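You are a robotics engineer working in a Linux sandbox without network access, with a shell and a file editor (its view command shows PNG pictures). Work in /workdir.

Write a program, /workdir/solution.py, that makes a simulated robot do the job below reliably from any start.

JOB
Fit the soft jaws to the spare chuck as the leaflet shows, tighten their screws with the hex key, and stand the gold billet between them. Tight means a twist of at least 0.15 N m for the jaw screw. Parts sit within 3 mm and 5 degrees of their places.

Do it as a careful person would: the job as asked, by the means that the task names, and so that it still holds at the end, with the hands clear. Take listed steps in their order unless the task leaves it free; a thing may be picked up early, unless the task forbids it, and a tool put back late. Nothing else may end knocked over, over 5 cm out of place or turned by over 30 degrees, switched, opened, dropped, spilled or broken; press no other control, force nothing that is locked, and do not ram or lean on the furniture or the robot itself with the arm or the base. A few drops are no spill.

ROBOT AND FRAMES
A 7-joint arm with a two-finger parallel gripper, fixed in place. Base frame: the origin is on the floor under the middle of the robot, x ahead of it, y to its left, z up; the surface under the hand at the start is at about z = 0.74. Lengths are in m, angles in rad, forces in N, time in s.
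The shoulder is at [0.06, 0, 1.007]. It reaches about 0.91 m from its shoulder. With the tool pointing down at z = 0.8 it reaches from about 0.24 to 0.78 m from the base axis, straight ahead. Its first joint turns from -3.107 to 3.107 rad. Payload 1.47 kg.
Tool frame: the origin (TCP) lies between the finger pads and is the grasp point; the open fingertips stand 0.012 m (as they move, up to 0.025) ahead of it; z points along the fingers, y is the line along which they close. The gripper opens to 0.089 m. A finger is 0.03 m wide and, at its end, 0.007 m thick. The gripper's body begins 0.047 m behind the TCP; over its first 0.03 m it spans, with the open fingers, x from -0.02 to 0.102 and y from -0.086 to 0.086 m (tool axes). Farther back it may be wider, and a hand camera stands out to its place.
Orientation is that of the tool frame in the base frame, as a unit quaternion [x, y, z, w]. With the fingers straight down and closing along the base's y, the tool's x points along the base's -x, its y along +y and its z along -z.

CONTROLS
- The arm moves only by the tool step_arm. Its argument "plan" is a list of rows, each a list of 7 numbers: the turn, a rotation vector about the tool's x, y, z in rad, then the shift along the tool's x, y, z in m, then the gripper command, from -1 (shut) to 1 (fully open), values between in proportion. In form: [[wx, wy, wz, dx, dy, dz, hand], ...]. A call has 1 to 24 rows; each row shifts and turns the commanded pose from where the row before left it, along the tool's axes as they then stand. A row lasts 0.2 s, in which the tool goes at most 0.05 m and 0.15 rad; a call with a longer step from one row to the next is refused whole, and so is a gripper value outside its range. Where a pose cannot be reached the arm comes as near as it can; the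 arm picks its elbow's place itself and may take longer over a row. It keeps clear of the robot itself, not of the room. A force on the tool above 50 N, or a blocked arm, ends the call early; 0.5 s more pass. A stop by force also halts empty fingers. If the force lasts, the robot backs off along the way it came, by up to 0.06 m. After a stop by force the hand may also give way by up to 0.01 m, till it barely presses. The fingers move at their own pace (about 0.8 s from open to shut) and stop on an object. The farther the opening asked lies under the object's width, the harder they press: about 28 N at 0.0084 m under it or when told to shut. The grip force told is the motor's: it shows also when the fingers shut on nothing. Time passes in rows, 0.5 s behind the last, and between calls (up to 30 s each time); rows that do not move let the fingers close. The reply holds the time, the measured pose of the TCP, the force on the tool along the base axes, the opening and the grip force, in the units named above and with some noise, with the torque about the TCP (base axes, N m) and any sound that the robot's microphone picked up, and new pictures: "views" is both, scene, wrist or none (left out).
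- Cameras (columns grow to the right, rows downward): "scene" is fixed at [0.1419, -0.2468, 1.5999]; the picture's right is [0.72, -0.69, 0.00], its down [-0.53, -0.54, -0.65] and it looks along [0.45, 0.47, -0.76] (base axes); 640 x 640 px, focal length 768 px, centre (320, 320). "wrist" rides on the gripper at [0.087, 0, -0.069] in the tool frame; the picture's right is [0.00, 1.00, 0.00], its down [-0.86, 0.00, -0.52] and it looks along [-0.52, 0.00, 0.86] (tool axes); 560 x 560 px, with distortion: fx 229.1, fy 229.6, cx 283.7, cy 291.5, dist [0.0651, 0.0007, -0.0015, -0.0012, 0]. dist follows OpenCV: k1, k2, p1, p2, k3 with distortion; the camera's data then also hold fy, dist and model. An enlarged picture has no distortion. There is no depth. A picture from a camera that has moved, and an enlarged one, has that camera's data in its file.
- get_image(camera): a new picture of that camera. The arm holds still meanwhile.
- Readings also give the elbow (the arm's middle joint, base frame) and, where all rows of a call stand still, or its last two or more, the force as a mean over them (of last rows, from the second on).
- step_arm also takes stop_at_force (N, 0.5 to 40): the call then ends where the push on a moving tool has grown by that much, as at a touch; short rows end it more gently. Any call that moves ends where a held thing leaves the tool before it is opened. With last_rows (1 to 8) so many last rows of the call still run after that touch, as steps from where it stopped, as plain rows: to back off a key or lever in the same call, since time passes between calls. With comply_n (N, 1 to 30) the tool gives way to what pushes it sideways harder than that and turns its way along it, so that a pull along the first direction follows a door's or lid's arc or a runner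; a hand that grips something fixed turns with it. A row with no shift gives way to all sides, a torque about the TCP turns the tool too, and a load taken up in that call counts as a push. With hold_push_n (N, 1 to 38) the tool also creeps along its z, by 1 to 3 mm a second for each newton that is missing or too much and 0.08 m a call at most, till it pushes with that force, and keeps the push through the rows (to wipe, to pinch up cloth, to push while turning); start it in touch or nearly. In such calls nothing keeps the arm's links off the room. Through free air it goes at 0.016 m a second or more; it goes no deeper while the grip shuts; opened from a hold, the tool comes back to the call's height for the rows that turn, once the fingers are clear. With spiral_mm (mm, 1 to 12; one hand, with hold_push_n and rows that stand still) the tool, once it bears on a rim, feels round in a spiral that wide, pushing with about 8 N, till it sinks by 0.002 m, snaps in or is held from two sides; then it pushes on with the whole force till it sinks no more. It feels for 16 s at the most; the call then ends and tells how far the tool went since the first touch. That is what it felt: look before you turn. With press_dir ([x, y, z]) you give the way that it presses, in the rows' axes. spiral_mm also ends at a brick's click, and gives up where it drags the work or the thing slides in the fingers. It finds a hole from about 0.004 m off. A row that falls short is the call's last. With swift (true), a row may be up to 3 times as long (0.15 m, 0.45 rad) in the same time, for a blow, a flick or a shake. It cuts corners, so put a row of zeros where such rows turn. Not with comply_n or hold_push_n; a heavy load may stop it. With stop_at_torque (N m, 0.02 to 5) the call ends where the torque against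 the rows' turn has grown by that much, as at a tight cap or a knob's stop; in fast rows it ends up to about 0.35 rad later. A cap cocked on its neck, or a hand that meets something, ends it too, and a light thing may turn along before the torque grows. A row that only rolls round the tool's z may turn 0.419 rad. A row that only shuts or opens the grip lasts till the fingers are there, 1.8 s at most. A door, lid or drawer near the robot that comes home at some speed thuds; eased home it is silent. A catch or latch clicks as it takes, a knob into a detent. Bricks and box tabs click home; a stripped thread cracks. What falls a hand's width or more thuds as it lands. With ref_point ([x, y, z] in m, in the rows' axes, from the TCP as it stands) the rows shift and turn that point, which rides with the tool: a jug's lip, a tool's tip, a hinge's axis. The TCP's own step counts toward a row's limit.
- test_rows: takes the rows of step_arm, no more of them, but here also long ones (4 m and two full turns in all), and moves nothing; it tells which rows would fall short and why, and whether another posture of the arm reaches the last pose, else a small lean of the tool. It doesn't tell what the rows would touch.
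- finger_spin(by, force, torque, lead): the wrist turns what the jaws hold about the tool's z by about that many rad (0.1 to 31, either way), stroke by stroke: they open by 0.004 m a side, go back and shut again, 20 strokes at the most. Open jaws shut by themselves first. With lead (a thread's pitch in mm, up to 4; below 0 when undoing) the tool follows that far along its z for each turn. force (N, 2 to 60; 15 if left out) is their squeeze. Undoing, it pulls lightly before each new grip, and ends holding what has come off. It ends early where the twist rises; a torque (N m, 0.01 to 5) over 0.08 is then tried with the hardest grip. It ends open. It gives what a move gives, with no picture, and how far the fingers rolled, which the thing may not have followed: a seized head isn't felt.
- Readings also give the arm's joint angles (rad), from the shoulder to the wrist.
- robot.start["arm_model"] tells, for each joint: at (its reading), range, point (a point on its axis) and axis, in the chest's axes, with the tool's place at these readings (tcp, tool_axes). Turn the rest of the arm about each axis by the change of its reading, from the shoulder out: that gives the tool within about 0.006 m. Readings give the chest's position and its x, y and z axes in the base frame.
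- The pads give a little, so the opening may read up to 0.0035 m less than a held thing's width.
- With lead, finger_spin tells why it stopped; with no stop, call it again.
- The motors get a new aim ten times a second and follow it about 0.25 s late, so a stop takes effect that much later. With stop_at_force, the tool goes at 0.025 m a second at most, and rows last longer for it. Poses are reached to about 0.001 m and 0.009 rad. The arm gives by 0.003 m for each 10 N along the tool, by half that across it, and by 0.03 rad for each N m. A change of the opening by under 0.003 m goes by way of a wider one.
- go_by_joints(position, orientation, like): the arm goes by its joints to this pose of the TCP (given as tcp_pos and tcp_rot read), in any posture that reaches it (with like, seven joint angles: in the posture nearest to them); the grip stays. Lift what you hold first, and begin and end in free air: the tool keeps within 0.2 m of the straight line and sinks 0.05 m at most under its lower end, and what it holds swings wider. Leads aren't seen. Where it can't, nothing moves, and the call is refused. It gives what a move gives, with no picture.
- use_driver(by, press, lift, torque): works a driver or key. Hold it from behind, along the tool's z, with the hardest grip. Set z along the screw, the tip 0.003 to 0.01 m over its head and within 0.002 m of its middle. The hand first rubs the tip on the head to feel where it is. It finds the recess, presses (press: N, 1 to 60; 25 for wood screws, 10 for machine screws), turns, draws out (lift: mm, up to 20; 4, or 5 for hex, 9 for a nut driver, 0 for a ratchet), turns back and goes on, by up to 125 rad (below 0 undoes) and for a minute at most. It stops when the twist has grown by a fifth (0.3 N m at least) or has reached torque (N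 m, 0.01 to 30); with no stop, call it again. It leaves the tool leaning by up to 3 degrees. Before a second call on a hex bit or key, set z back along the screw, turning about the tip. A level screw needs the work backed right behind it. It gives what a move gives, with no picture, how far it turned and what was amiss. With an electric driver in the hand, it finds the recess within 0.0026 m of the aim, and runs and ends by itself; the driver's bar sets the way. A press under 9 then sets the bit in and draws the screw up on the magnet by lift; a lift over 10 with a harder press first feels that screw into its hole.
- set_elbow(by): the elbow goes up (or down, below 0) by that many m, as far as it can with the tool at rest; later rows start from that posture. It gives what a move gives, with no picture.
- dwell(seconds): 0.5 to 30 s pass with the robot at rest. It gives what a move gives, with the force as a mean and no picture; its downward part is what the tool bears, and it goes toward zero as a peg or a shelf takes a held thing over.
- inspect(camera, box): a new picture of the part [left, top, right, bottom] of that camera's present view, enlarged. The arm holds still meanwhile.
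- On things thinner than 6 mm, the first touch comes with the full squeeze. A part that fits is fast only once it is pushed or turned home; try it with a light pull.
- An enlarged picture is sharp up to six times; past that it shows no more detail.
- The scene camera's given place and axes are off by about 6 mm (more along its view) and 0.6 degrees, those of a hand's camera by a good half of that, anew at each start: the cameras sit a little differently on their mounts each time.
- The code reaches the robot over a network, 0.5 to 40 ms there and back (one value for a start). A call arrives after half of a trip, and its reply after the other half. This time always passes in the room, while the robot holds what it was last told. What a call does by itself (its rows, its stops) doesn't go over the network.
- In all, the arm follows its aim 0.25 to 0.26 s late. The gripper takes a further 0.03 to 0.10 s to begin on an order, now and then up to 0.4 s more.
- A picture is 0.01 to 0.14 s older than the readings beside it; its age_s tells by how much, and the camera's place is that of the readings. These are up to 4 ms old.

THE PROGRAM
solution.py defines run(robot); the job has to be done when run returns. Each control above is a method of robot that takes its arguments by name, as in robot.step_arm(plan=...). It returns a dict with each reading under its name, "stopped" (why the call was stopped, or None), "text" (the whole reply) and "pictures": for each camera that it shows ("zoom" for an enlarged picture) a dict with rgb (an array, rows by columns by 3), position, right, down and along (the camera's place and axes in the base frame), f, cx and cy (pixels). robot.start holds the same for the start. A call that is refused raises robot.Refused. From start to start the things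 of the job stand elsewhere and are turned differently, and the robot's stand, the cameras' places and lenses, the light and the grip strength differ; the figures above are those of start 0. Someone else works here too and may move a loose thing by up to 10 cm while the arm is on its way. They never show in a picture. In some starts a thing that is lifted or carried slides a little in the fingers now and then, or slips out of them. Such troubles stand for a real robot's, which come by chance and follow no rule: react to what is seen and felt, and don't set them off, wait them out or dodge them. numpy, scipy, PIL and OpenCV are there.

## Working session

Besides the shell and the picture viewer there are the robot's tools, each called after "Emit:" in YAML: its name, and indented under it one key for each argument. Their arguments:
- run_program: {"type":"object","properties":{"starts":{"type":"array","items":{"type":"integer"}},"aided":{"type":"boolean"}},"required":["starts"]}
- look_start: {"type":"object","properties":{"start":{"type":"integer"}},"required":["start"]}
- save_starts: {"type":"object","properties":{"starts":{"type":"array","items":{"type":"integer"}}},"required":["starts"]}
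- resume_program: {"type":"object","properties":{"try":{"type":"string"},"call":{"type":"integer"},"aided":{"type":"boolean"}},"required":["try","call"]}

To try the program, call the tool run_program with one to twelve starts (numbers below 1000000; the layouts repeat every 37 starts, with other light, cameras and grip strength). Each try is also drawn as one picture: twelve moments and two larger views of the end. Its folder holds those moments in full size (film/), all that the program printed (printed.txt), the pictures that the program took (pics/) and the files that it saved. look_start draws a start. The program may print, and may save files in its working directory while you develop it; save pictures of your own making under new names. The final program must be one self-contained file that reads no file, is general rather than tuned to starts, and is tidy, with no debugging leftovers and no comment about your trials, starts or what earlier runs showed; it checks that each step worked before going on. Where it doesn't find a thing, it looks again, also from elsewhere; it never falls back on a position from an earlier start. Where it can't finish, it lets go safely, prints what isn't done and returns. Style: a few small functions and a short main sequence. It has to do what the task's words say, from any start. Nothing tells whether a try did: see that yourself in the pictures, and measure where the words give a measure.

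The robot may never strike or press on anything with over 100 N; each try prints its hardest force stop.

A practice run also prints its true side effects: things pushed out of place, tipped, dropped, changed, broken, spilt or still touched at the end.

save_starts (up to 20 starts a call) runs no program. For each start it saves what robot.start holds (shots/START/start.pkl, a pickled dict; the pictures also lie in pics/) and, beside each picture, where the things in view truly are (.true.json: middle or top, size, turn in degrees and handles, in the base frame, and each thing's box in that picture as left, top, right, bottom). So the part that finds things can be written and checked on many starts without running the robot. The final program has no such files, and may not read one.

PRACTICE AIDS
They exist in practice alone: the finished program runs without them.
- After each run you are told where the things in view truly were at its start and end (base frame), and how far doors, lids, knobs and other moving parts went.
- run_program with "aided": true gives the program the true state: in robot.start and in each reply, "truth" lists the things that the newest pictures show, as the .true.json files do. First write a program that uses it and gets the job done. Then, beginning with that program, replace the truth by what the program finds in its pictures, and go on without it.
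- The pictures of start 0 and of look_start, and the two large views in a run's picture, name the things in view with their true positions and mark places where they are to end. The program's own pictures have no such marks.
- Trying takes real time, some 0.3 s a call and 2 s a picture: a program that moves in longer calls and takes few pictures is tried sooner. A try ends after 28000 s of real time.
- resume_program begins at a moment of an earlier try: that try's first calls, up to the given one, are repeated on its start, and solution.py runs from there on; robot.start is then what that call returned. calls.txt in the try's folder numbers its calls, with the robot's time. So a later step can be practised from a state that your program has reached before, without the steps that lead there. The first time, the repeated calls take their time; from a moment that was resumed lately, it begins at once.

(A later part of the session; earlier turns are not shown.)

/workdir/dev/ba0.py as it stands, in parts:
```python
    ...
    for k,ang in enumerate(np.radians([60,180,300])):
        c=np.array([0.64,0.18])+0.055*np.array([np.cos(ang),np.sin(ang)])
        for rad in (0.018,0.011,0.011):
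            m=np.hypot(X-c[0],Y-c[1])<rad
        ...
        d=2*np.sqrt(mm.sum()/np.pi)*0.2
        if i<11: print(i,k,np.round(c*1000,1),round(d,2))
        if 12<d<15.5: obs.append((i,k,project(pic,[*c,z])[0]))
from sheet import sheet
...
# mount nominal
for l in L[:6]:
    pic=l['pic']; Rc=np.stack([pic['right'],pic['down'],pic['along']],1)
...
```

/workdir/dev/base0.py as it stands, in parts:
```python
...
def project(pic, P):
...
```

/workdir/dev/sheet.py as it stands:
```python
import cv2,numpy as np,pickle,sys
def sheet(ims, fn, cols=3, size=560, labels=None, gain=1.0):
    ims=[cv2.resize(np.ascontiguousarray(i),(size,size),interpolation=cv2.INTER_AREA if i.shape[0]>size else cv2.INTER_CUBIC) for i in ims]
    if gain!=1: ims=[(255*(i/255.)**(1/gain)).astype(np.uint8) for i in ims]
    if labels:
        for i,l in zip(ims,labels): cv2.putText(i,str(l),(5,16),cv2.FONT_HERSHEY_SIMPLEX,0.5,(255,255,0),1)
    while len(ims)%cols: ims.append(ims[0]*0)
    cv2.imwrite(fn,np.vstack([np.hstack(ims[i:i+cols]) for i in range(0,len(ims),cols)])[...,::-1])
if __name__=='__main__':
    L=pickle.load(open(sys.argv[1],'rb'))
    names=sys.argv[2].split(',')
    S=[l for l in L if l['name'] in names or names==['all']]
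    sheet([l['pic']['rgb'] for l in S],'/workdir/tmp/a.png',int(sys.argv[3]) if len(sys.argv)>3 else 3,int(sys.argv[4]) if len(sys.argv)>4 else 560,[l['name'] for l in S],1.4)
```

```bash
cd /workdir/dev; sed -i 's/0\.055\*np/0.061*np/g; s/12<d<15.5/15<d<17.2/; s/for rad in (0.018,0.011,0.011)/for rad in (0.016,0.012,0.012)/; s/if i<11: print/if 0: print/; s/for l in L\[:6\]/for l in L[:0]/; s/c=np.array(\[0.64,0.18\])+/c=np.array([0.64,0.169])+/' ba0.py; python3 ba0.py
```

```text
[-1.72 -0.92  3.4   0.32  0.35  2.03] [[669.   220.12 805.69]
 [582.04 169.89 805.72]
 [668.97 119.66 805.78]] 0.0
rms 0.2381492442205911
0 0 [ 0.44 -0.23] | 0 1 [ 0.48 -0.14] | 0 2 [ 0.44 -0.16] | 1 0 [-0.05 -0.12] | 1 1 [ 0.19 -0.04] | 1 2 [-0.02 -0.14] | 2 0 [-0.   -0.09] | 2 1 [-0.03 -0.06] | 2 2 [ 0.04 -0.06] | 3 0 [ 0.27 -0.05] | 3 1 [0.14 0.06] | 3 2 [ 0.18 -0.01] | 4 0 [ 0.09 -0.01] | 4 1 [0.07 0.06] | 4 2 [-0.03 -0.07] | 5 0 [-0.1   0.24] | 5 1 [-0.01  0.2 ] | 5 2 [-0.09  0.  ] | 6 0 [-0.01  0.2 ] | 6 1 [-0.03  0.1 ] | 6 2 [-0.12  0.31] | 7 0 [0.23 0.23] | 7 1 [0.22 0.09] | 7 2 [0.35 0.09] | 8 0 [-0.06 -0.1 ] | 8 1 [-0.04 -0.15] | 8 2 [ 0.04 -0.19] | 9 0 [-0.03  0.04] | 9 1 [-0.02  0.07] | 9 2 [-0.03  0.01] | 10 0 [-0.02  0.13] | 10 1 [0.1  0.06] | 10 2 [-0.08  0.1 ] | 11 0 [ 0.31 -0.04] | 11 1 [0.21 0.21] | 11 2 [0.53 0.22] | 12 0 [-0.05  0.12] | 12 1 [ 0.05 -0.01] | 12 2 [-0.15  0.06] | 13 0 [0.04 0.2 ] | 13 1 [0.2  0.02] | 13 2 [-0.12  0.09] | 14 0 [-0.1   0.11] | 14 1 [-0.06  0.11] | 14 2 [-0.08  0.17] | 15 0 [-0.07 -0.04] | 15 1 [-0.03  0.02] | 15 2 [-0.03  0.03] | 16 0 [-0.14 -1.  ] | 16 1 [-0.36 -0.54] | 16 2 [ 0.25 -0.61] | 17 0 [ 0.05 -0.26] | 17 1 [ 0.14 -0.3 ] | 17 2 [ 0.02 -0.3 ] | 18 0 [-0.02 -0.16] | 18 1 [ 0.04 -0.17] | 18 2 [-0.04 -0.14] | 19 0 [ 0.07 -0.12] | 19 1 [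 0.09 -0.13] | 19 2 [ 0.06 -0.08] | 20 0 [-0.23 -0.09] | 20 1 [-0.12 -0.15] | 20 2 [-0.29 -0.12] | 21 0 [-0.33  0.16] | 21 1 [-0.25  0.1 ] | 21 2 [-0.37  0.15] | 22 0 [-0.81  0.49] | 22 1 [-0.61  0.21] | 22 2 [-1.08  0.28] | [-1.72 -0.91  3.21  0.53  0.38  2.01] [[668.99 220.1  805.64]
 [582.05 169.9  805.68]
 [668.97 119.68 805.73]] 0.0018008027693077852
rms 0.23744734645539906
```

```bash
cd /workdir/dev; cat > meas.py <<'EOF'
from base0 import *
from sheet import sheet
L={l['name']:l for l in pickle.load(open('../runs/007_start0/log.pkl','rb'))}
X0=np.array([-1.72,-0.92,3.4,0.32,0.35,2.03])/1000
def corr(pic,x=X0):
    Rc=np.stack([pic['right'],pic['down'],pic['along']],1)
    p=dict(pic); p['position']=pic['position']+Rc@x[:3]; Rc=Rc@Rot.from_rotvec(x[3:6]).as_matrix()
    p['right'],p['down'],p['along']=Rc.T
    return p
def rect(name,o,ex,ey,half,res=0.0001,gain=1.6):
    pic=corr(L[name]['pic']); n=int(2*half/res); g=(np.arange(n)-(n-1)/2)*res
    A,B=np.meshgrid(g,-g)
    P=np.array(o)+A.reshape(-1,1)*np.array(ex)+B.reshape(-1,1)*np.array(ey)
    uv=project(pic,P).reshape(n,n,2).astype(np.float32)-0.5
    im=cv2.remap(pic['rgb'],uv[...,0],uv[...,1],cv2.INTER_CUBIC)
    im=(255*(im/255.)**(1/gain)).astype(np.uint8)
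    for k in range(-40,41,5):
        u=int(round(n/2+k/1000/res))
        if 0<=u<n:
            im[::6,u]=(255,0,0) if k else (0,255,0); im[u,::6]=(255,0,0) if k else (0,255,0)
    return im
def flat(name,c,z,yaw,half,res=0.0001):
    return rect(name,[c[0],c[1],z],[np.cos(yaw),np.sin(yaw),0],[-np.sin(yaw),np.cos(yaw),0],half,res)
if __name__=='__main__':
    C=np.array([0.640,0.1699]); a=np.radians(120)
    ims=[flat('m0',C+0.05*np.array([np.cos(a),np.sin(a)]),0.820,a,0.035),flat('m1',C+[0.05,0],0.820,0,0.035),flat('c10',C+[0.05,0],0.820,0,0.035),
      flat('jaw0',[0.635,0.329],0.77,np.radians(17),0.035),flat('jaw2',[0.635,0.329],0.77,np.radians(17),0.035),flat('jaw2',[0.635,0.329],0.758,np.radians(17),0.035)]
    sheet(ims,'../tmp/a.png',3,700)
EOF
python3 meas.py
```

```text
(no output)
```

View /workdir/tmp/a.png

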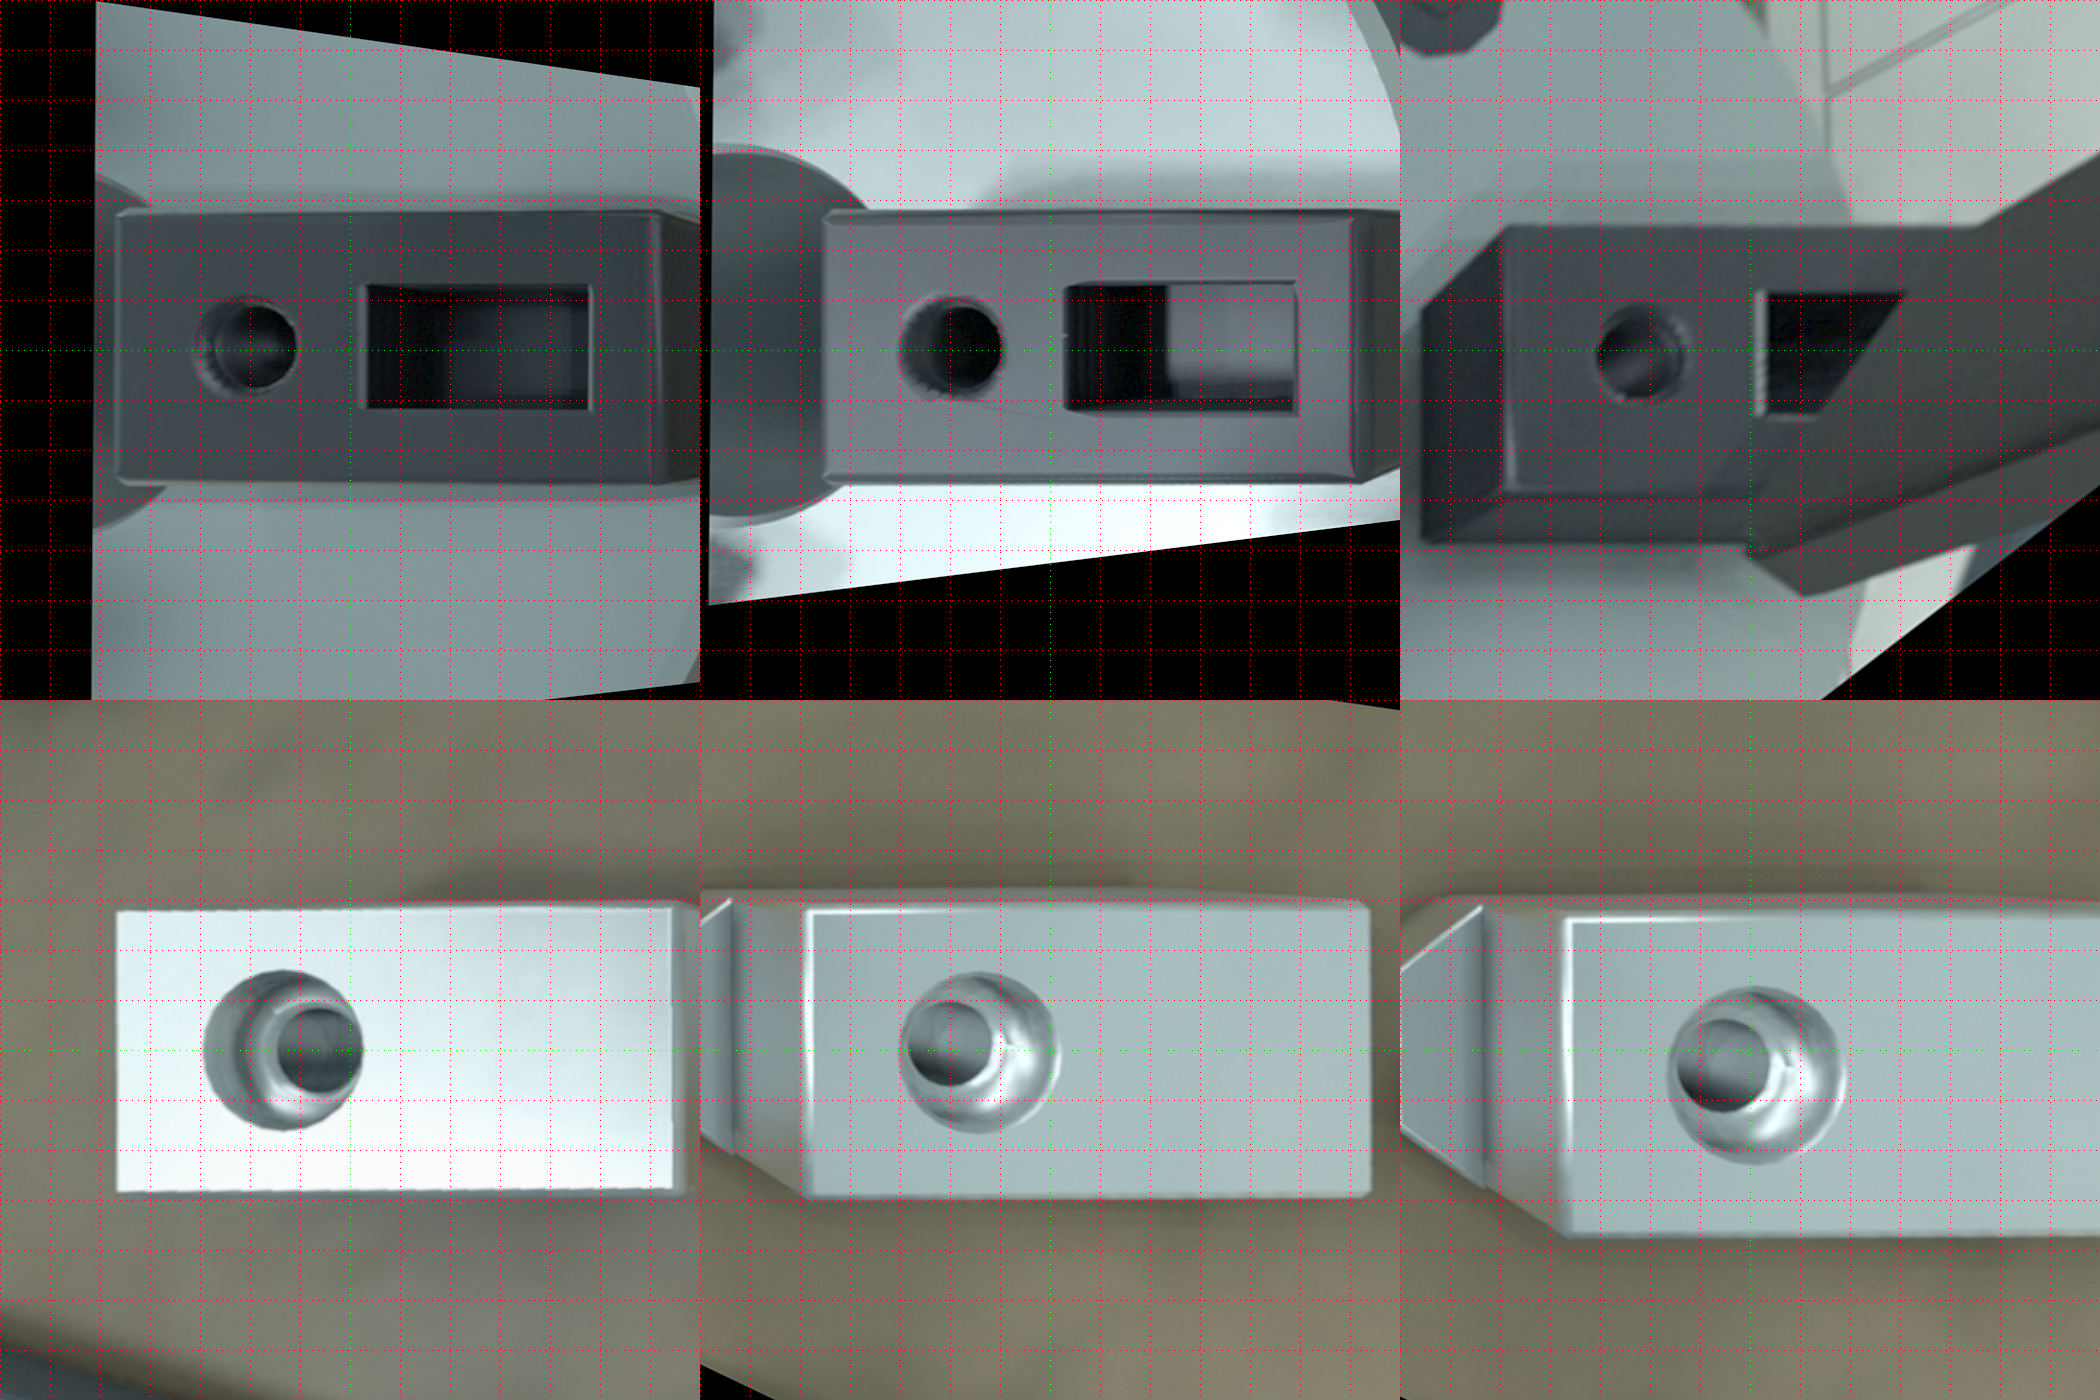

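```bash
cd /workdir/dev; cat > vis0.py <<'EOF'
import cv2
import numpy as np
from scipy.ndimage import gaussian_filter1d
from scipy.optimize import least_squares
from scipy.spatial.transform import Rotation

UP = np.array([0.0, 0.0, 1.0])

def turn(vector):
    return Rotation.from_rotvec(vector).as_matrix()

def frame(position, axes=np.eye(3)):
    T = np.eye(4)
    T[:3, :3], T[:3, 3] = axes, position
    return T

def upright(x, y, z, yaw=0.0):
    return frame([x, y, z], turn([0, 0, yaw]))

def nudge(v):
    return frame(v[:3], turn(v[3:6]))

def carry(T, points):
    return np.asarray(points) @ T[:3, :3].T + T[:3, 3]

class View:
    def __init__(self, picture, mount=np.eye(4)):
        self.picture = picture
        self.rgb = picture["rgb"].astype(np.float32)
        axes = np.stack([picture["right"], picture["down"], picture["along"]], 1)
        self.told = frame(picture["position"], Rotation.from_matrix(axes).as_matrix())
        self.pose = self.told @ mount
        self.focal = np.array([picture["f"], picture.get("fy", picture["f"])])
        self.centre = np.array([picture["cx"], picture["cy"]])
        self.dist = picture.get("dist")
        self.tints = {}

    def project(self, points):
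        local = (np.asarray(points) - self.pose[:3, 3]) @ self.pose[:3, :3]
        xy = local[..., :2] / np.maximum(local[..., 2:], 1e-4)
        if self.dist is not None:
            k1, k2, p1, p2, k3 = self.dist
            x, y = np.clip(xy[..., 0], -5, 5), np.clip(xy[..., 1], -5, 5)
            r2 = x * x + y * y
            k = 1 + r2 * (k1 + r2 * (k2 + r2 * k3))
            xy = np.stack([x * k + 2 * p1 * x * y + p2 * (r2 + 2 * x * x),
                           y * k + 2 * p2 * x * y + p1 * (r2 + 2 * y * y)], -1)
        return xy * self.focal + self.centre

    def metres_per_pixel(self, point):
        return max((point - self.pose[:3, 3]) @ self.pose[:3, 2], 0.02) / self.focal[0]

    def tint(self, name):
        if name not in self.tints:
            r, g, b = np.log(cv2.GaussianBlur(self.rgb, (0, 0), 0.7) + 12).transpose(2, 0, 1)
            self.tints[name] = {"light": (r + g + b) / 3, "dark": -(r + g + b) / 3, "gold": (r + g) / 2 - b,
                                "red": r - (g + b) / 2, "steel": b - r + (r + g + b) / 6}[name]
        return self.tints[name]

def sample(image, pixels):
    pixels = (pixels - 0.5).astype(np.float32)
    return cv2.remap(image, pixels[..., 0], pixels[..., 1], cv2.INTER_LINEAR, borderMode=cv2.BORDER_CONSTANT, borderValue=(np.nan,) * 3)

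def ring(x, y, z, radius, count=40):
    a = np.arange(count) * 2 * np.pi / count
    return np.stack([x + radius * np.cos(a), y + radius * np.sin(a), np.full(count, z)], 1)

def block(x0, x1, half, z0, z1, bevel=0.0):
    return np.array([[x + sx * bevel * (k != 0), sy * (half - bevel * (k != 1)), z + sz * bevel * (k != 2)]
                     for x, sx in ((x0, 1), (x1, -1)) for sy in (-1, 1) for z, sz in ((z0, 1), (z1, -1)) for k in range(3)])

def outline(view, corners, spacing=5.0):
    """Points along the outline of a convex body, as blends of its corners, with outward normals in the picture."""
    pixels = view.project(corners)
    hull = cv2.convexHull(pixels.astype(np.float32), returnPoints=False)[:, 0]
    a, b = hull, np.roll(hull, -1)
    side = pixels[b] - pixels[a]
    length = np.linalg.norm(side, axis=1) + 1e-9
    ends = np.cumsum(length)
    count = int(np.clip(ends[-1] / spacing, 24, 160))
    at = (np.arange(count) + 0.5) * ends[-1] / count
    k = np.searchsorted(ends, at)
    share = ((ends[k] - at) / length[k])
    blend = np.zeros((count, len(corners)))
    blend[np.arange(count), a[k]], blend[np.arange(count), b[k]] = share, 1 - share
    normal = (side / length[:, None])[k] @ [[0, -1], [1, 0]]
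    return blend, normal

def find_steps(image, pixels, normal, reach, signed):
    """Offset and strength of the sharpest step of the image along each normal."""
    steps = np.arange(-np.ceil(reach) - 3, np.ceil(reach) + 3.1, 0.5)
    tangent = normal @ [[0, 1], [-1, 0]]
    profile = np.mean([sample(image, (pixels + t * tangent)[:, None] + steps[:, None] * normal[:, None]) for t in (-1.5, 0, 1.5)], 0)
    slope = np.nan_to_num(-2 * gaussian_filter1d(profile, 1.5, axis=1, order=1, mode="nearest", truncate=3))
    slope = slope if signed else np.abs(slope)
    best = np.clip(np.argmax(slope * np.exp(-0.5 * (steps / reach) ** 2) * (np.abs(steps) <= reach + 0.5), 1), 1, len(steps) - 2)
    before, peak, after = (slope[np.arange(len(best)), best + d] for d in (-1, 0, 1))
    shift = np.clip(0.5 * (after - before) / np.maximum(2 * peak - before - after, 1e-6), -1, 1)
    return steps[best] + 0.5 * shift, peak

def fit(views, model, x, reaches, sigma=None, mount=None):
    """model(x) -> list of (corners, tint, signed)"""
    x0 = x = np.array(x, float)
    for reach in reaches:
        if mount:
            for v in views: v.pose = v.told @ mount(x)
        found = []
        for view in views:
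            for k, (corners, tint, signed) in enumerate(model(x)):
                scale = view.metres_per_pixel(corners.mean(0))
                blend, normal = outline(view, corners)
                pixels = view.project(blend @ corners)
                offset, strength = find_steps(view.tint(tint), pixels, normal, max(reach / scale, 1.5), signed)
                weight = np.clip(strength / 0.03, 0, 1) * (strength > 0.008)
                found.append((view, k, blend, normal, pixels + offset[:, None] * normal, weight, scale))
        def misses(x, weighted=True):
            if mount:
                M = mount(x)
                for v in views: v.pose = v.told @ M
            parts = model(x)
            return np.concatenate([((v.project(b @ parts[k][0]) - t) * n).sum(1) * s * (w if weighted else 1) for v, k, b, n, t, w, s in found])
        def cost(x):
            m = misses(x)
            return m if sigma is None else np.r_[m, 0.0003 * (x - x0) / sigma]
        x = least_squares(cost, x, loss="cauchy", f_scale=max(reach / 5, 0.00012), x_scale="jac", max_nfev=12, diff_step=None).x
    m = misses(x, False); w = np.concatenate([f[5] for f in found]); s = np.concatenate([np.full(len(f[5]), f[6]) for f in found])
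    return x, float(np.mean((np.abs(m) < np.maximum(0.0004, s)) * w)), found

def draw(view, parts, gain=1.5, up=1):
    im = (255 * (view.rgb / 255) ** (1 / gain)).astype(np.uint8).copy()
    if up != 1: im = cv2.resize(im, None, fx=up, fy=up, interpolation=cv2.INTER_CUBIC)
    for corners, *_ in parts:
        b, n = outline(view, corners)
        for u, v in view.project(b @ corners) * up:
            if 0 <= u < im.shape[1] and 0 <= v < im.shape[0]: im[int(v), int(u)] = (255, 0, 0); im[int(v), min(int(u)+1,im.shape[1]-1)] = (255, 0, 0)
    return im
EOF
cat > meas2.py <<'EOF'
from vis0 import *
import pickle,time
from sheet import sheet
np.set_printoptions(suppress=True,precision=2,linewidth=160)
L={l['name']:l for l in pickle.load(open('../runs/007_start0/log.pkl','rb'))}
views=[View(L[f'c{i}']['pic']) for i in range(11)]
def chuck(x):
    T=upright(*x[6:10]); rb,db,r0,r1,hw,h,rbore=x[10:17]; out=[]
    for k in range(3):
        S=T@upright(0,0,0,k*2*np.pi/3)
        out.append((carry(S,ring(-rb,0,0,db)),'dark',True))
        out.append((carry(S,block(r0,r1,hw,0,h,0.0008)),'dark',True))
    return out
x=np.r_[np.array([-1.72,-0.92,3.4,0.32,0.35,2.03])/1000,0.64,0.1699,0.8057,0, 0.058,0.0077,0.027,0.0815,0.014,0.014,0.02]
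t=time.time()
x,q,f=fit(views,chuck,x,[0.002,0.001,0.0005],mount=lambda x:nudge(x[:6]))
print(x*1000,q,time.time()-t)
M=nudge(x[:6]); T=upright(*x[6:10])
ims=[draw(views[i],chuck(x)) for i in (3,10)]
def pocket(y):
    out=[]
    for k in range(3):
        S=T@upright(0,0,0,k*2*np.pi/3)
        out.append((carry(S,ring(y[0],0,y[1],y[2])),'dark',False))
        out.append((carry(S,block(y[3],y[4],y[5],y[1],y[1])),'dark',True))
    return out
y,q,f=fit(views,pocket,[0.04,0.014,0.005,0.0515,0.0745,0.0065],[0.001,0.0005]); print(y*1000,q)
ims.append(draw(views[5],pocket(y)))
jv=[View(L[n]['pic'],M) for n in ('jaw0','jaw1','jaw2')]
def jaw(y):
    S=upright(y[0],y[1],y[2],y[3])
    return [(carry(S,ring(0,0,0,y[4])),'light',False),(carry(S,block(y[5],y[6],y[7],0,0)),'light',True),(carry(S,ring(0,0,y[8],y[9])),'light',False),
            (carry(S,[[y[10],y[11],y[12]],[y[10],-y[11],y[12]],[-0.017,0.0145,y[12]],[-0.017,-0.0145,y[12]]]),'light',True)]
y,q,f=fit(jv,jaw,[0.6283,0.327,0.77,0.3,0.008,-0.0167,0.0395,0.0145,-0.006,0.0045,-0.027,0.0075,-0.014],[0.002,0.001,0.0005]); print(y*1000,q)
ims+= [draw(v,jaw(y)) for v in jv]
v=View(L['key0']['pic'],M)
key=lambda y:[(carry(upright(y[0],y[1],0.74,y[2]),block(-0.011,0.011,y[3],0,0.018,y[4])),'gold',True)]
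y,q,f=fit([v],key,[0.555,0.365,np.radians(71),0.006,0.001],[0.002,0.001,0.0005]); print('key',y*1000,q); ims.append(draw(v,key(y)))
v=View(L['screw0']['pic'],M)
scr=lambda y:[(np.r_[ring(y[0],y[1],y[2],0.0065),ring(y[0],y[1],y[3],0.0065)],'dark',True)]
y,q,f=fit([v],scr,[0.545,-0.023,0.789,0.781],[0.002,0.001,0.0005]); print('screw',y*1000,q); ims.append(draw(v,scr(y)))
v=View(L['hex']['pic'],M)
hx=lambda y:[(carry(upright(y[0],y[1],0.862,y[2]),block(-0.04,0.04,0.009,-y[3],0,y[4])),'red',True)]
y,q,f=fit([v],hx,[0.713,-0.227,np.radians(-117),0.018,0.002],[0.003,0.001,0.0005]); print('hex',y*1000,q); ims.append(draw(v,hx(y)))
sheet(ims,'../tmp/a.png',3,560)
EOF
python3 meas2.py
```

```text
[ -1.56  -0.72   3.45   0.79   0.01   0.2  639.93 169.85 805.99   1.67  57.91   7.55  26.24  81.19  13.68  13.53  20.  ] 0.8270106911659241 1.631437063217163
[39.77 13.95  4.34 51.81 74.01  6.15] 0.7087458968162537
[628.44 326.77 769.57 315.55   7.98 -16.98  39.8   14.65  -4.58   4.44 -26.79   8.4  -16.12] 0.7445424795150757
key [ 554.42  364.42 1247.63    5.63    1.33] 0.9750000238418579
screw [545.66 -23.86 787.16 779.43] 0.9509803652763367
hex [  712.57  -227.21 -2040.08    21.43     3.52] 0.9545454382896423
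```

View /workdir/tmp/a.png

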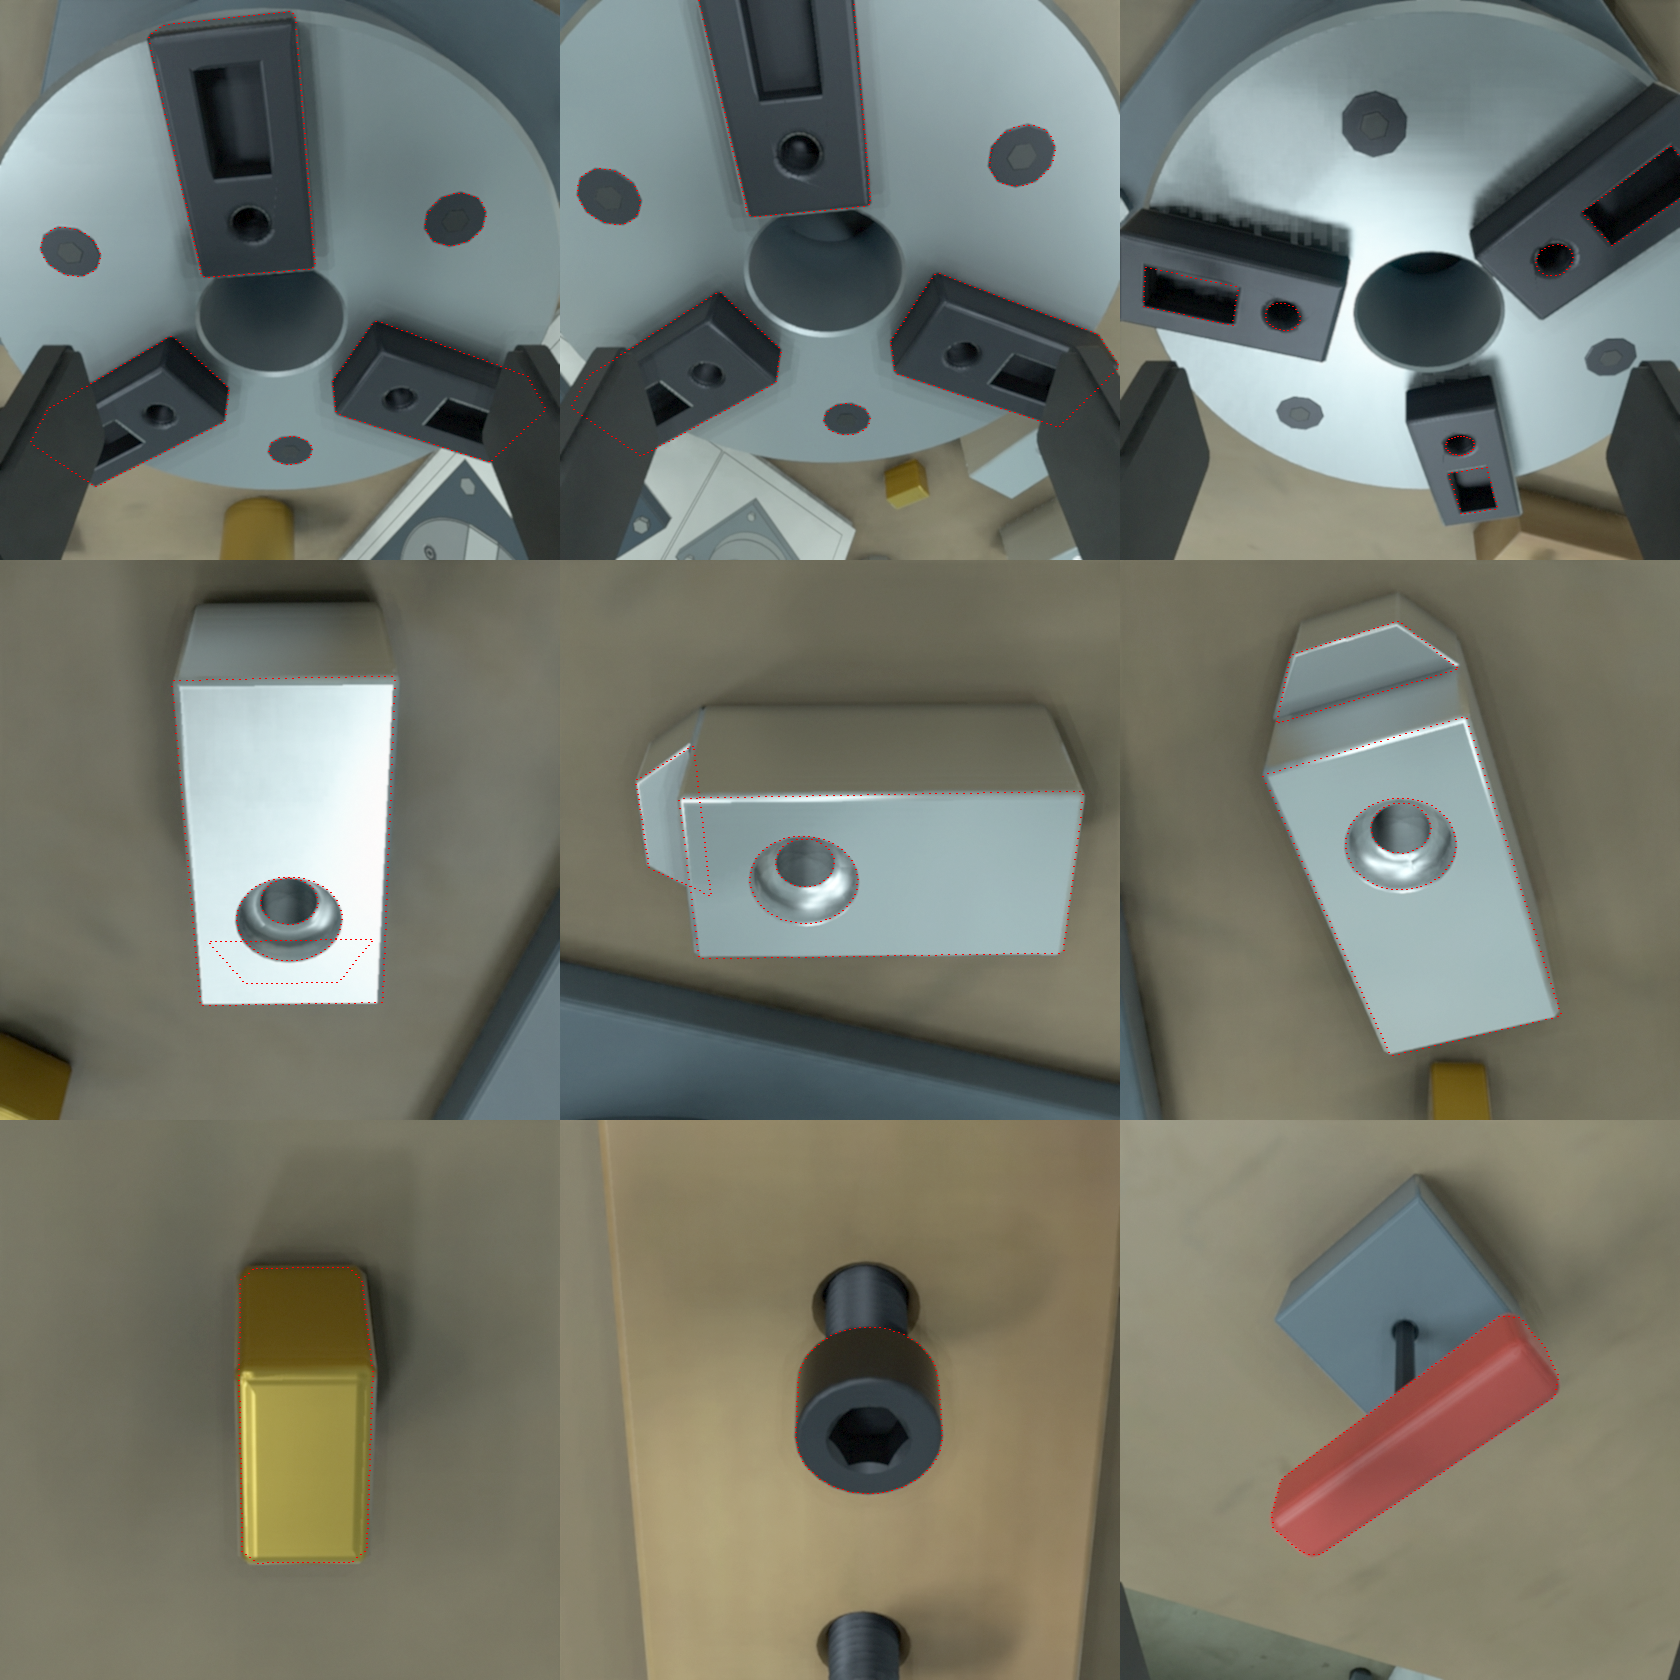

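```bash
cd /workdir/dev; cat > base1.py <<'EOF'
import pickle
np.set_printoptions(suppress=True, precision=2, linewidth=160)
def down(yaw, tilt=0.0):
    c, s = np.cos(yaw), np.sin(yaw)
    return np.array([[c, s, 0], [s, -c, 0], [0, 0, -1.0]]) @ turn([0, tilt, 0])
def tip(gap):
    return np.sqrt(0.055**2 - (gap / 2 - 0.0085)**2) - 0.030
MOUNT0 = nudge(np.array([-1.56,-0.72,3.45,0.79,0.01,0.2]) / 1000)
class Arm:
    def __init__(s, robot):
        s.robot = robot; s.take(robot.start); s.log = []; s.sync()
        s.hand = -1.0 if robot.start['grip_force'] > 5 else s.gap / 0.0445 - 1
        s.hand = min(s.hand, 1.0)
    def sync(s): s.cp, s.cR = s.p.copy(), s.R.copy()
    def take(s, r):
        s.r = r
        s.p = np.array(r['tcp_pos']); s.R = Rotation.from_quat(r['tcp_rot']).as_matrix()
        s.q = np.array(r['joint angles']); s.gap = r['finger_gap']; s.f = np.array(r.get('mean force', r['contact_force']))
        return r
    def rows(s, p, R, step=0.045, ang=0.14):
        w = Rotation.from_matrix(s.cR.T @ R).as_rotvec()
        d = np.asarray(p) - s.cp
        n = max(1, int(np.ceil(max(np.linalg.norm(d) / step, np.linalg.norm(w) / ang))))
        return [[*map(float, w / n), *map(float, (s.cR @ turn(w * i / n)).T @ d / n), s.hand] for i in range(n)]
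    def go(s, p, R=None, step=0.045, **kw):
        R = s.cR if R is None else R
        rows = s.rows(p, R, step)
        for i in range(0, len(rows), 24):
            s.take(s.robot.step_arm(plan=rows[i:i + 24], **kw))
            if s.r['stopped']: break
        s.cp, s.cR = np.array(p, float), R
        if s.r['stopped']: s.sync()
    def settle(s, p, R, tol=0.0003, n=15):
        s.go(p, R)
        for i in range(n):
            e = p - s.p; w = Rotation.from_matrix(s.R.T @ R).as_rotvec()
            if np.linalg.norm(e[:2]) < tol and abs(e[2]) < 0.001 and np.linalg.norm(w) < 0.008: break
            s.go(s.cp + 0.7 * e, s.cR @ turn(0.5 * w))
        s.show(f'settle {i}', p)
    def show(s, tag, ref=np.zeros(3)):
        extra = {k: v for k, v in s.r.items() if k not in ('t','tcp_pos','tcp_rot','contact_force','mean force','moment','finger_gap','grip_force','joint angles','elbow','chest position','chest axes','text','pictures','truth','stopped',"joints allow a turn about the tool's z of", 'arm_model')}
        print(tag, 't', s.r['t'], 'p', (s.p - ref) * 1000, 'f', s.f, 'm', s.r['moment'], 'gap', s.gap, s.r['grip_force'], s.r['stopped'] or '', extra or '')
    def grip(s, gap):
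        s.hand = float(np.clip(gap / 0.0445 - 1, -1, 1))
        s.take(s.robot.step_arm(plan=[[0, 0, 0, 0, 0, 0, s.hand]])); s.show('grip')
    def dwell(s, t=0.5): s.take(s.robot.dwell(seconds=t))
    def still(s, n, **kw):
        s.take(s.robot.step_arm(plan=[[0, 0, 0, 0, 0, 0, s.hand]] * n, **kw))
    def snap(s, name='', cam='wrist', box=None):
        r = s.robot.get_image(camera=cam) if box is None else s.robot.inspect(camera=cam, box=[int(b) for b in box])
        pic = list(r['pictures'].values())[0]
        s.log.append(dict(name=name, pic=pic, p=s.p.copy(), R=s.R.copy(), gap=s.gap, truth=r.get('truth')))
        pickle.dump(s.log, open('log.pkl', 'wb'))
        return View(pic, MOUNT0 if cam == 'wrist' else np.eye(4))
    def zoom(s, name, P, radius, cam='wrist'):
        if cam == 'scene':
            c = dict(position=np.array([0.1419, -0.2468, 1.5999]), right=[0.7193, -0.6947, 0.0], down=[-0.5257, -0.5443, -0.6538], along=[0.4542, 0.4702, -0.7567], f=767.9, cx=320, cy=320)
        else:
            c = dict(f=229.1, fy=229.6, cx=283.7, cy=291.5, dist=[0.0651, 0.0007, -0.0015, -0.0012, 0])
            c.update(position=s.p + s.R @ [0.0865, 0, -0.069], right=s.R @ [0, 1, 0], down=s.R @ [-0.8553, 0, -0.5183], along=s.R @ [-0.5183, 0, 0.8553])
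        v = View(dict(c, rgb=np.zeros((2, 2, 3)))); P = np.array(P)
        u, w = v.project(P); h = max(radius / v.metres_per_pixel(P), 45)
        return s.snap(name, cam, [max(0, u - h), max(0, w - h), min(559, u + h), min(559, w + h)])
    def travel(s, p, R, z=0.93):
        s.go([*s.cp[:2], max(z, s.cp[2])]); s.go([*p[:2], z], R); s.go(p, R)
C = np.array([0.640, 0.1699, 0.820])
def slot(k, r, z=0.0):
    a = np.radians(120 * k)
    return C + [r * np.cos(a), r * np.sin(a), z]
EOF
cat > exp.py <<'EOF'
def run(robot):
    a = Arm(robot)
    a.grip(0.03)
    R = down(np.radians(71.4)); K = np.array([0.5545, 0.3645, 0.758])
    g = K + [0, 0, tip(0.012) - 0.008]
    a.travel(g + [0, 0, 0.02], R); a.settle(g, R, 0.0005); a.dwell()
    a.zoom('before', K, 0.025)
    a.grip(0); a.dwell(); held = a.R.T @ (K - a.p); held[1] = 0
    a.zoom('shut', K, 0.025)
    R = down(np.radians(120)); S = slot(1, 0.063, 0.018)
    T = S - R @ held
    a.travel(T + [0, 0, 0.02], R, 0.9); a.dwell()
    a.zoom('over', a.p + a.R @ held, 0.025)
    for dx, dy in [(0,0),(0,0),(0.5,0),(0,0.5),(1,0),(0,1),(-1,0),(0,-1),(1.5,0),(0,1.5)]:
        print('--- offset', dx, dy)
        P = T + R @ [dx / 1000, dy / 1000, 0]
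        a.settle(P + [0, 0, 0.0015], R)
        a.go(a.cp - [0, 0, 0.014], step=0.002, stop_at_force=6); a.show('down', T)
        if a.p[2] - T[2] > -0.003:
            a.still(10, hold_push_n=8, spiral_mm=3); a.show('spiral', T); a.sync()
        a.dwell(); a.show('rest', T)
        if (dx, dy) == (0, 0): a.zoom('in', a.p + a.R @ held, 0.025)
        a.go(a.cp + [0, 0, T[2] + 0.004 - a.p[2]], step=0.005); a.show('up', T)
    a.dwell(); a.zoom('after', a.p + a.R @ held, 0.025)
    a.settle(T + [0, 0, 0.0015], R)
    a.still(10, hold_push_n=8, spiral_mm=3); a.show('spiral', T); a.sync()
    a.grip(0.025); a.go(a.cp + [0, 0, 0.04]); a.dwell(); a.zoom('done', S, 0.03)
EOF
cat vis0.py base1.py exp.py > ../solution.py
```

```text
(no output)
```

Emit:
run_program:
  starts: [0]
  aided: true

```text
start 0: the program ran to its end; ended at 153 s after 144 calls; force stops 0; side effects: none; picture: runs/008_start0/film.png
truly, at the start (base frame, m): brass drive key middle [0.555, 0.365, 0.749], turned -109.0 degrees; soft jaw middle [0.635, 0.329, 0.755], turned 17.0 degrees; brass drive key middle [0.461, 0.37, 0.749], turned -32.0 degrees; soft jaw middle [0.806, 0.417, 0.755], turned -2.0 degrees; brass drive key middle [0.713, 0.339, 0.749], turned -1.0 degrees; soft jaw middle [0.661, 0.432, 0.755], turned 13.0 degrees; anodized setting billet middle [0.716, -0.028, 0.77], turned -66.0 degrees; jaw screw middle [0.545, -0.023, 0.767], turned -67.0 degrees; jaw screw middle [0.564, -0.065, 0.767], turned -67.0 degrees; jaw screw middle [0.582, -0.107, 0.767], turned -67.0 degrees
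truly, at the end (base frame, m): brass drive key middle [0.566, 0.332, 0.749], turned -99.0 degrees; soft jaw middle [0.635, 0.329, 0.755], turned 17.0 degrees; brass drive key middle [0.713, 0.339, 0.749], turned -1.0 degrees; soft jaw middle [0.661, 0.432, 0.755], turned 13.0 degrees; anodized setting billet middle [0.716, -0.028, 0.77], turned -66.0 degrees; jaw screw middle [0.545, -0.023, 0.767], turned -67.0 degrees; jaw screw middle [0.564, -0.065, 0.767], turned -67.0 degrees; jaw screw middle [0.582, -0.107, 0.767], turned -67.0 degrees; leaflet middle [0.87, 0.16, 0.873], turned -88.0 degrees; screw rack middle [0.564, -0.065, 0.754], turned -67.0 degrees
.2 -0.2  0.6] m [0.01, 0.04, 0.01] gap 0.0 22.8  
down t 72.4 p [  0.92   0.68 -10.  ] f [-0.8  0.9  3.5] m [0.03, 0.06, 0.01] gap 0.0 23.0  
rest t 73.4 p [  0.92   0.68 -10.  ] f [-1.51  0.13  3.18] m [-0.01, 0.02, 0.0] gap 0.0 22.5  
up t 74.6 p [1.52 0.88 2.4 ] f [-0.6 -0.6 -0.5] m [0.03, -0.02, -0.02] gap 0.0 22.8  
--- offset -1 0
settle 14 t 87.9 p [-0.08 -0.46  0.3 ] f [-0.8 -0.6 -0.6] m [0.03, 0.0, -0.03] gap 0.0 22.1  
down t 90.0 p [ 0.82 -1.82 -9.9 ] f [-1.5  0.   3.4] m [-0.05, 0.04, -0.01] gap 0.0 22.4  
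rest t 91.0 p [ 0.82 -1.82 -9.9 ] f [-1.23 -0.65  3.3 ] m [0.0, 0.02, -0.02] gap 0.0 22.7  
up t 92.2 p [ 1.52 -1.52  1.4 ] f [ 0.   0.3 -0.8] m [0.0, 0.0, 0.01] gap 0.0 22.3  
--- offset 0 -1
settle 14 t 104.0 p [-0.41 -0.32 -0.6 ] f [ 0.1 -0.3 -0.1] m [0.05, -0.03, 0.01] gap 0.0 22.9  
down t 106.5 p [ 0.22 -0.82 -9.8 ] f [-0.9  0.4  0.8] m [-0.02, 0.02, 0.01] gap 0.0 23.3 stopped in row 8: the force on the tool changed by as much as was asked; the commanded pose now lies on the row's line, as far along as the tool got {'stopped in row 8': "the force on the tool changed by as much as was asked; the commanded pose now lies on the row's line, as far along as the tool got"}
rest t 107.5 p [ 0.22 -0.82 -9.8 ] f [ 0.04 -0.09  0.38] m [0.0, 0.0, 0.0] gap 0.0 22.6  
up t 108.7 p [ 0.12 -0.42  3.1 ] f [0.3 0.4 0.3] m [-0.04, 0.0, 0.0] gap 0.0 22.5  
--- offset 1.5 0
settle 6 t 113.9 p [ 0.17  0.08 -0.3 ] f [-0.1 -0.4 -0.3] m [0.02, 0.0, 0.0] gap 0.0 22.4  
down t 116.0 p [ -0.08   1.38 -10.  ] f [-1.7 -0.2  4.1] m [0.01, 0.07, 0.03] gap 0.0 22.7  
rest t 117.0 p [ -0.08   1.38 -10.  ] f [-1.62 -0.77  4.66] m [-0.05, 0.09, 0.0] gap 0.0 21.9  
up t 118.2 p [-0.68  1.68  0.6 ] f [0.3 0.4 0.8] m [-0.02, -0.04, -0.02] gap 0.0 22.9  
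--- offset 0 1.5
settle 5 t 122.6 p [ 0.22 -0.07 -0.2 ] f [ 0.  -0.2  0.1] m [-0.01, 0.01, -0.02] gap 0.0 22.4  
down t 124.7 p [ 0.82  1.08 -9.9 ] f [-0.9 -1.2  3.5] m [-0.01, 0.02, 0.05] gap 0.0 22.2  
rest t 125.7 p [ 0.82  1.08 -9.9 ] f [-0.9  -0.54  3.1 ] m [0.01, 0.05, 0.03] gap 0.0 22.9  
up t 126.9 p [0.52 0.28 0.9 ] f [ 0.3  0.3 -0.4] m [-0.03, 0.02, -0.01] gap 0.0 22.2  
settle 3 t 130.9 p [-0.28  0.08  0.2 ] f [-0.2 -0.2  0.2] m [0.03, -0.01, -0.03] gap 0.0 23.2  
spiral t 148.6 p [ -0.68  -1.42 -10.  ] f [1.8  1.66 7.6 ] m [0.1, 0.0, -0.03] gap 0.0 22.8  {'the tool went since the first touch': [-0.0009, -0.0016, 0.0]}
grip t 150.2 p [607.9 222.6 844.8] f [ 0.34 -0.1   0.67] m [-0.01, 0.01, 0.03] gap 0.0245 0.3
```

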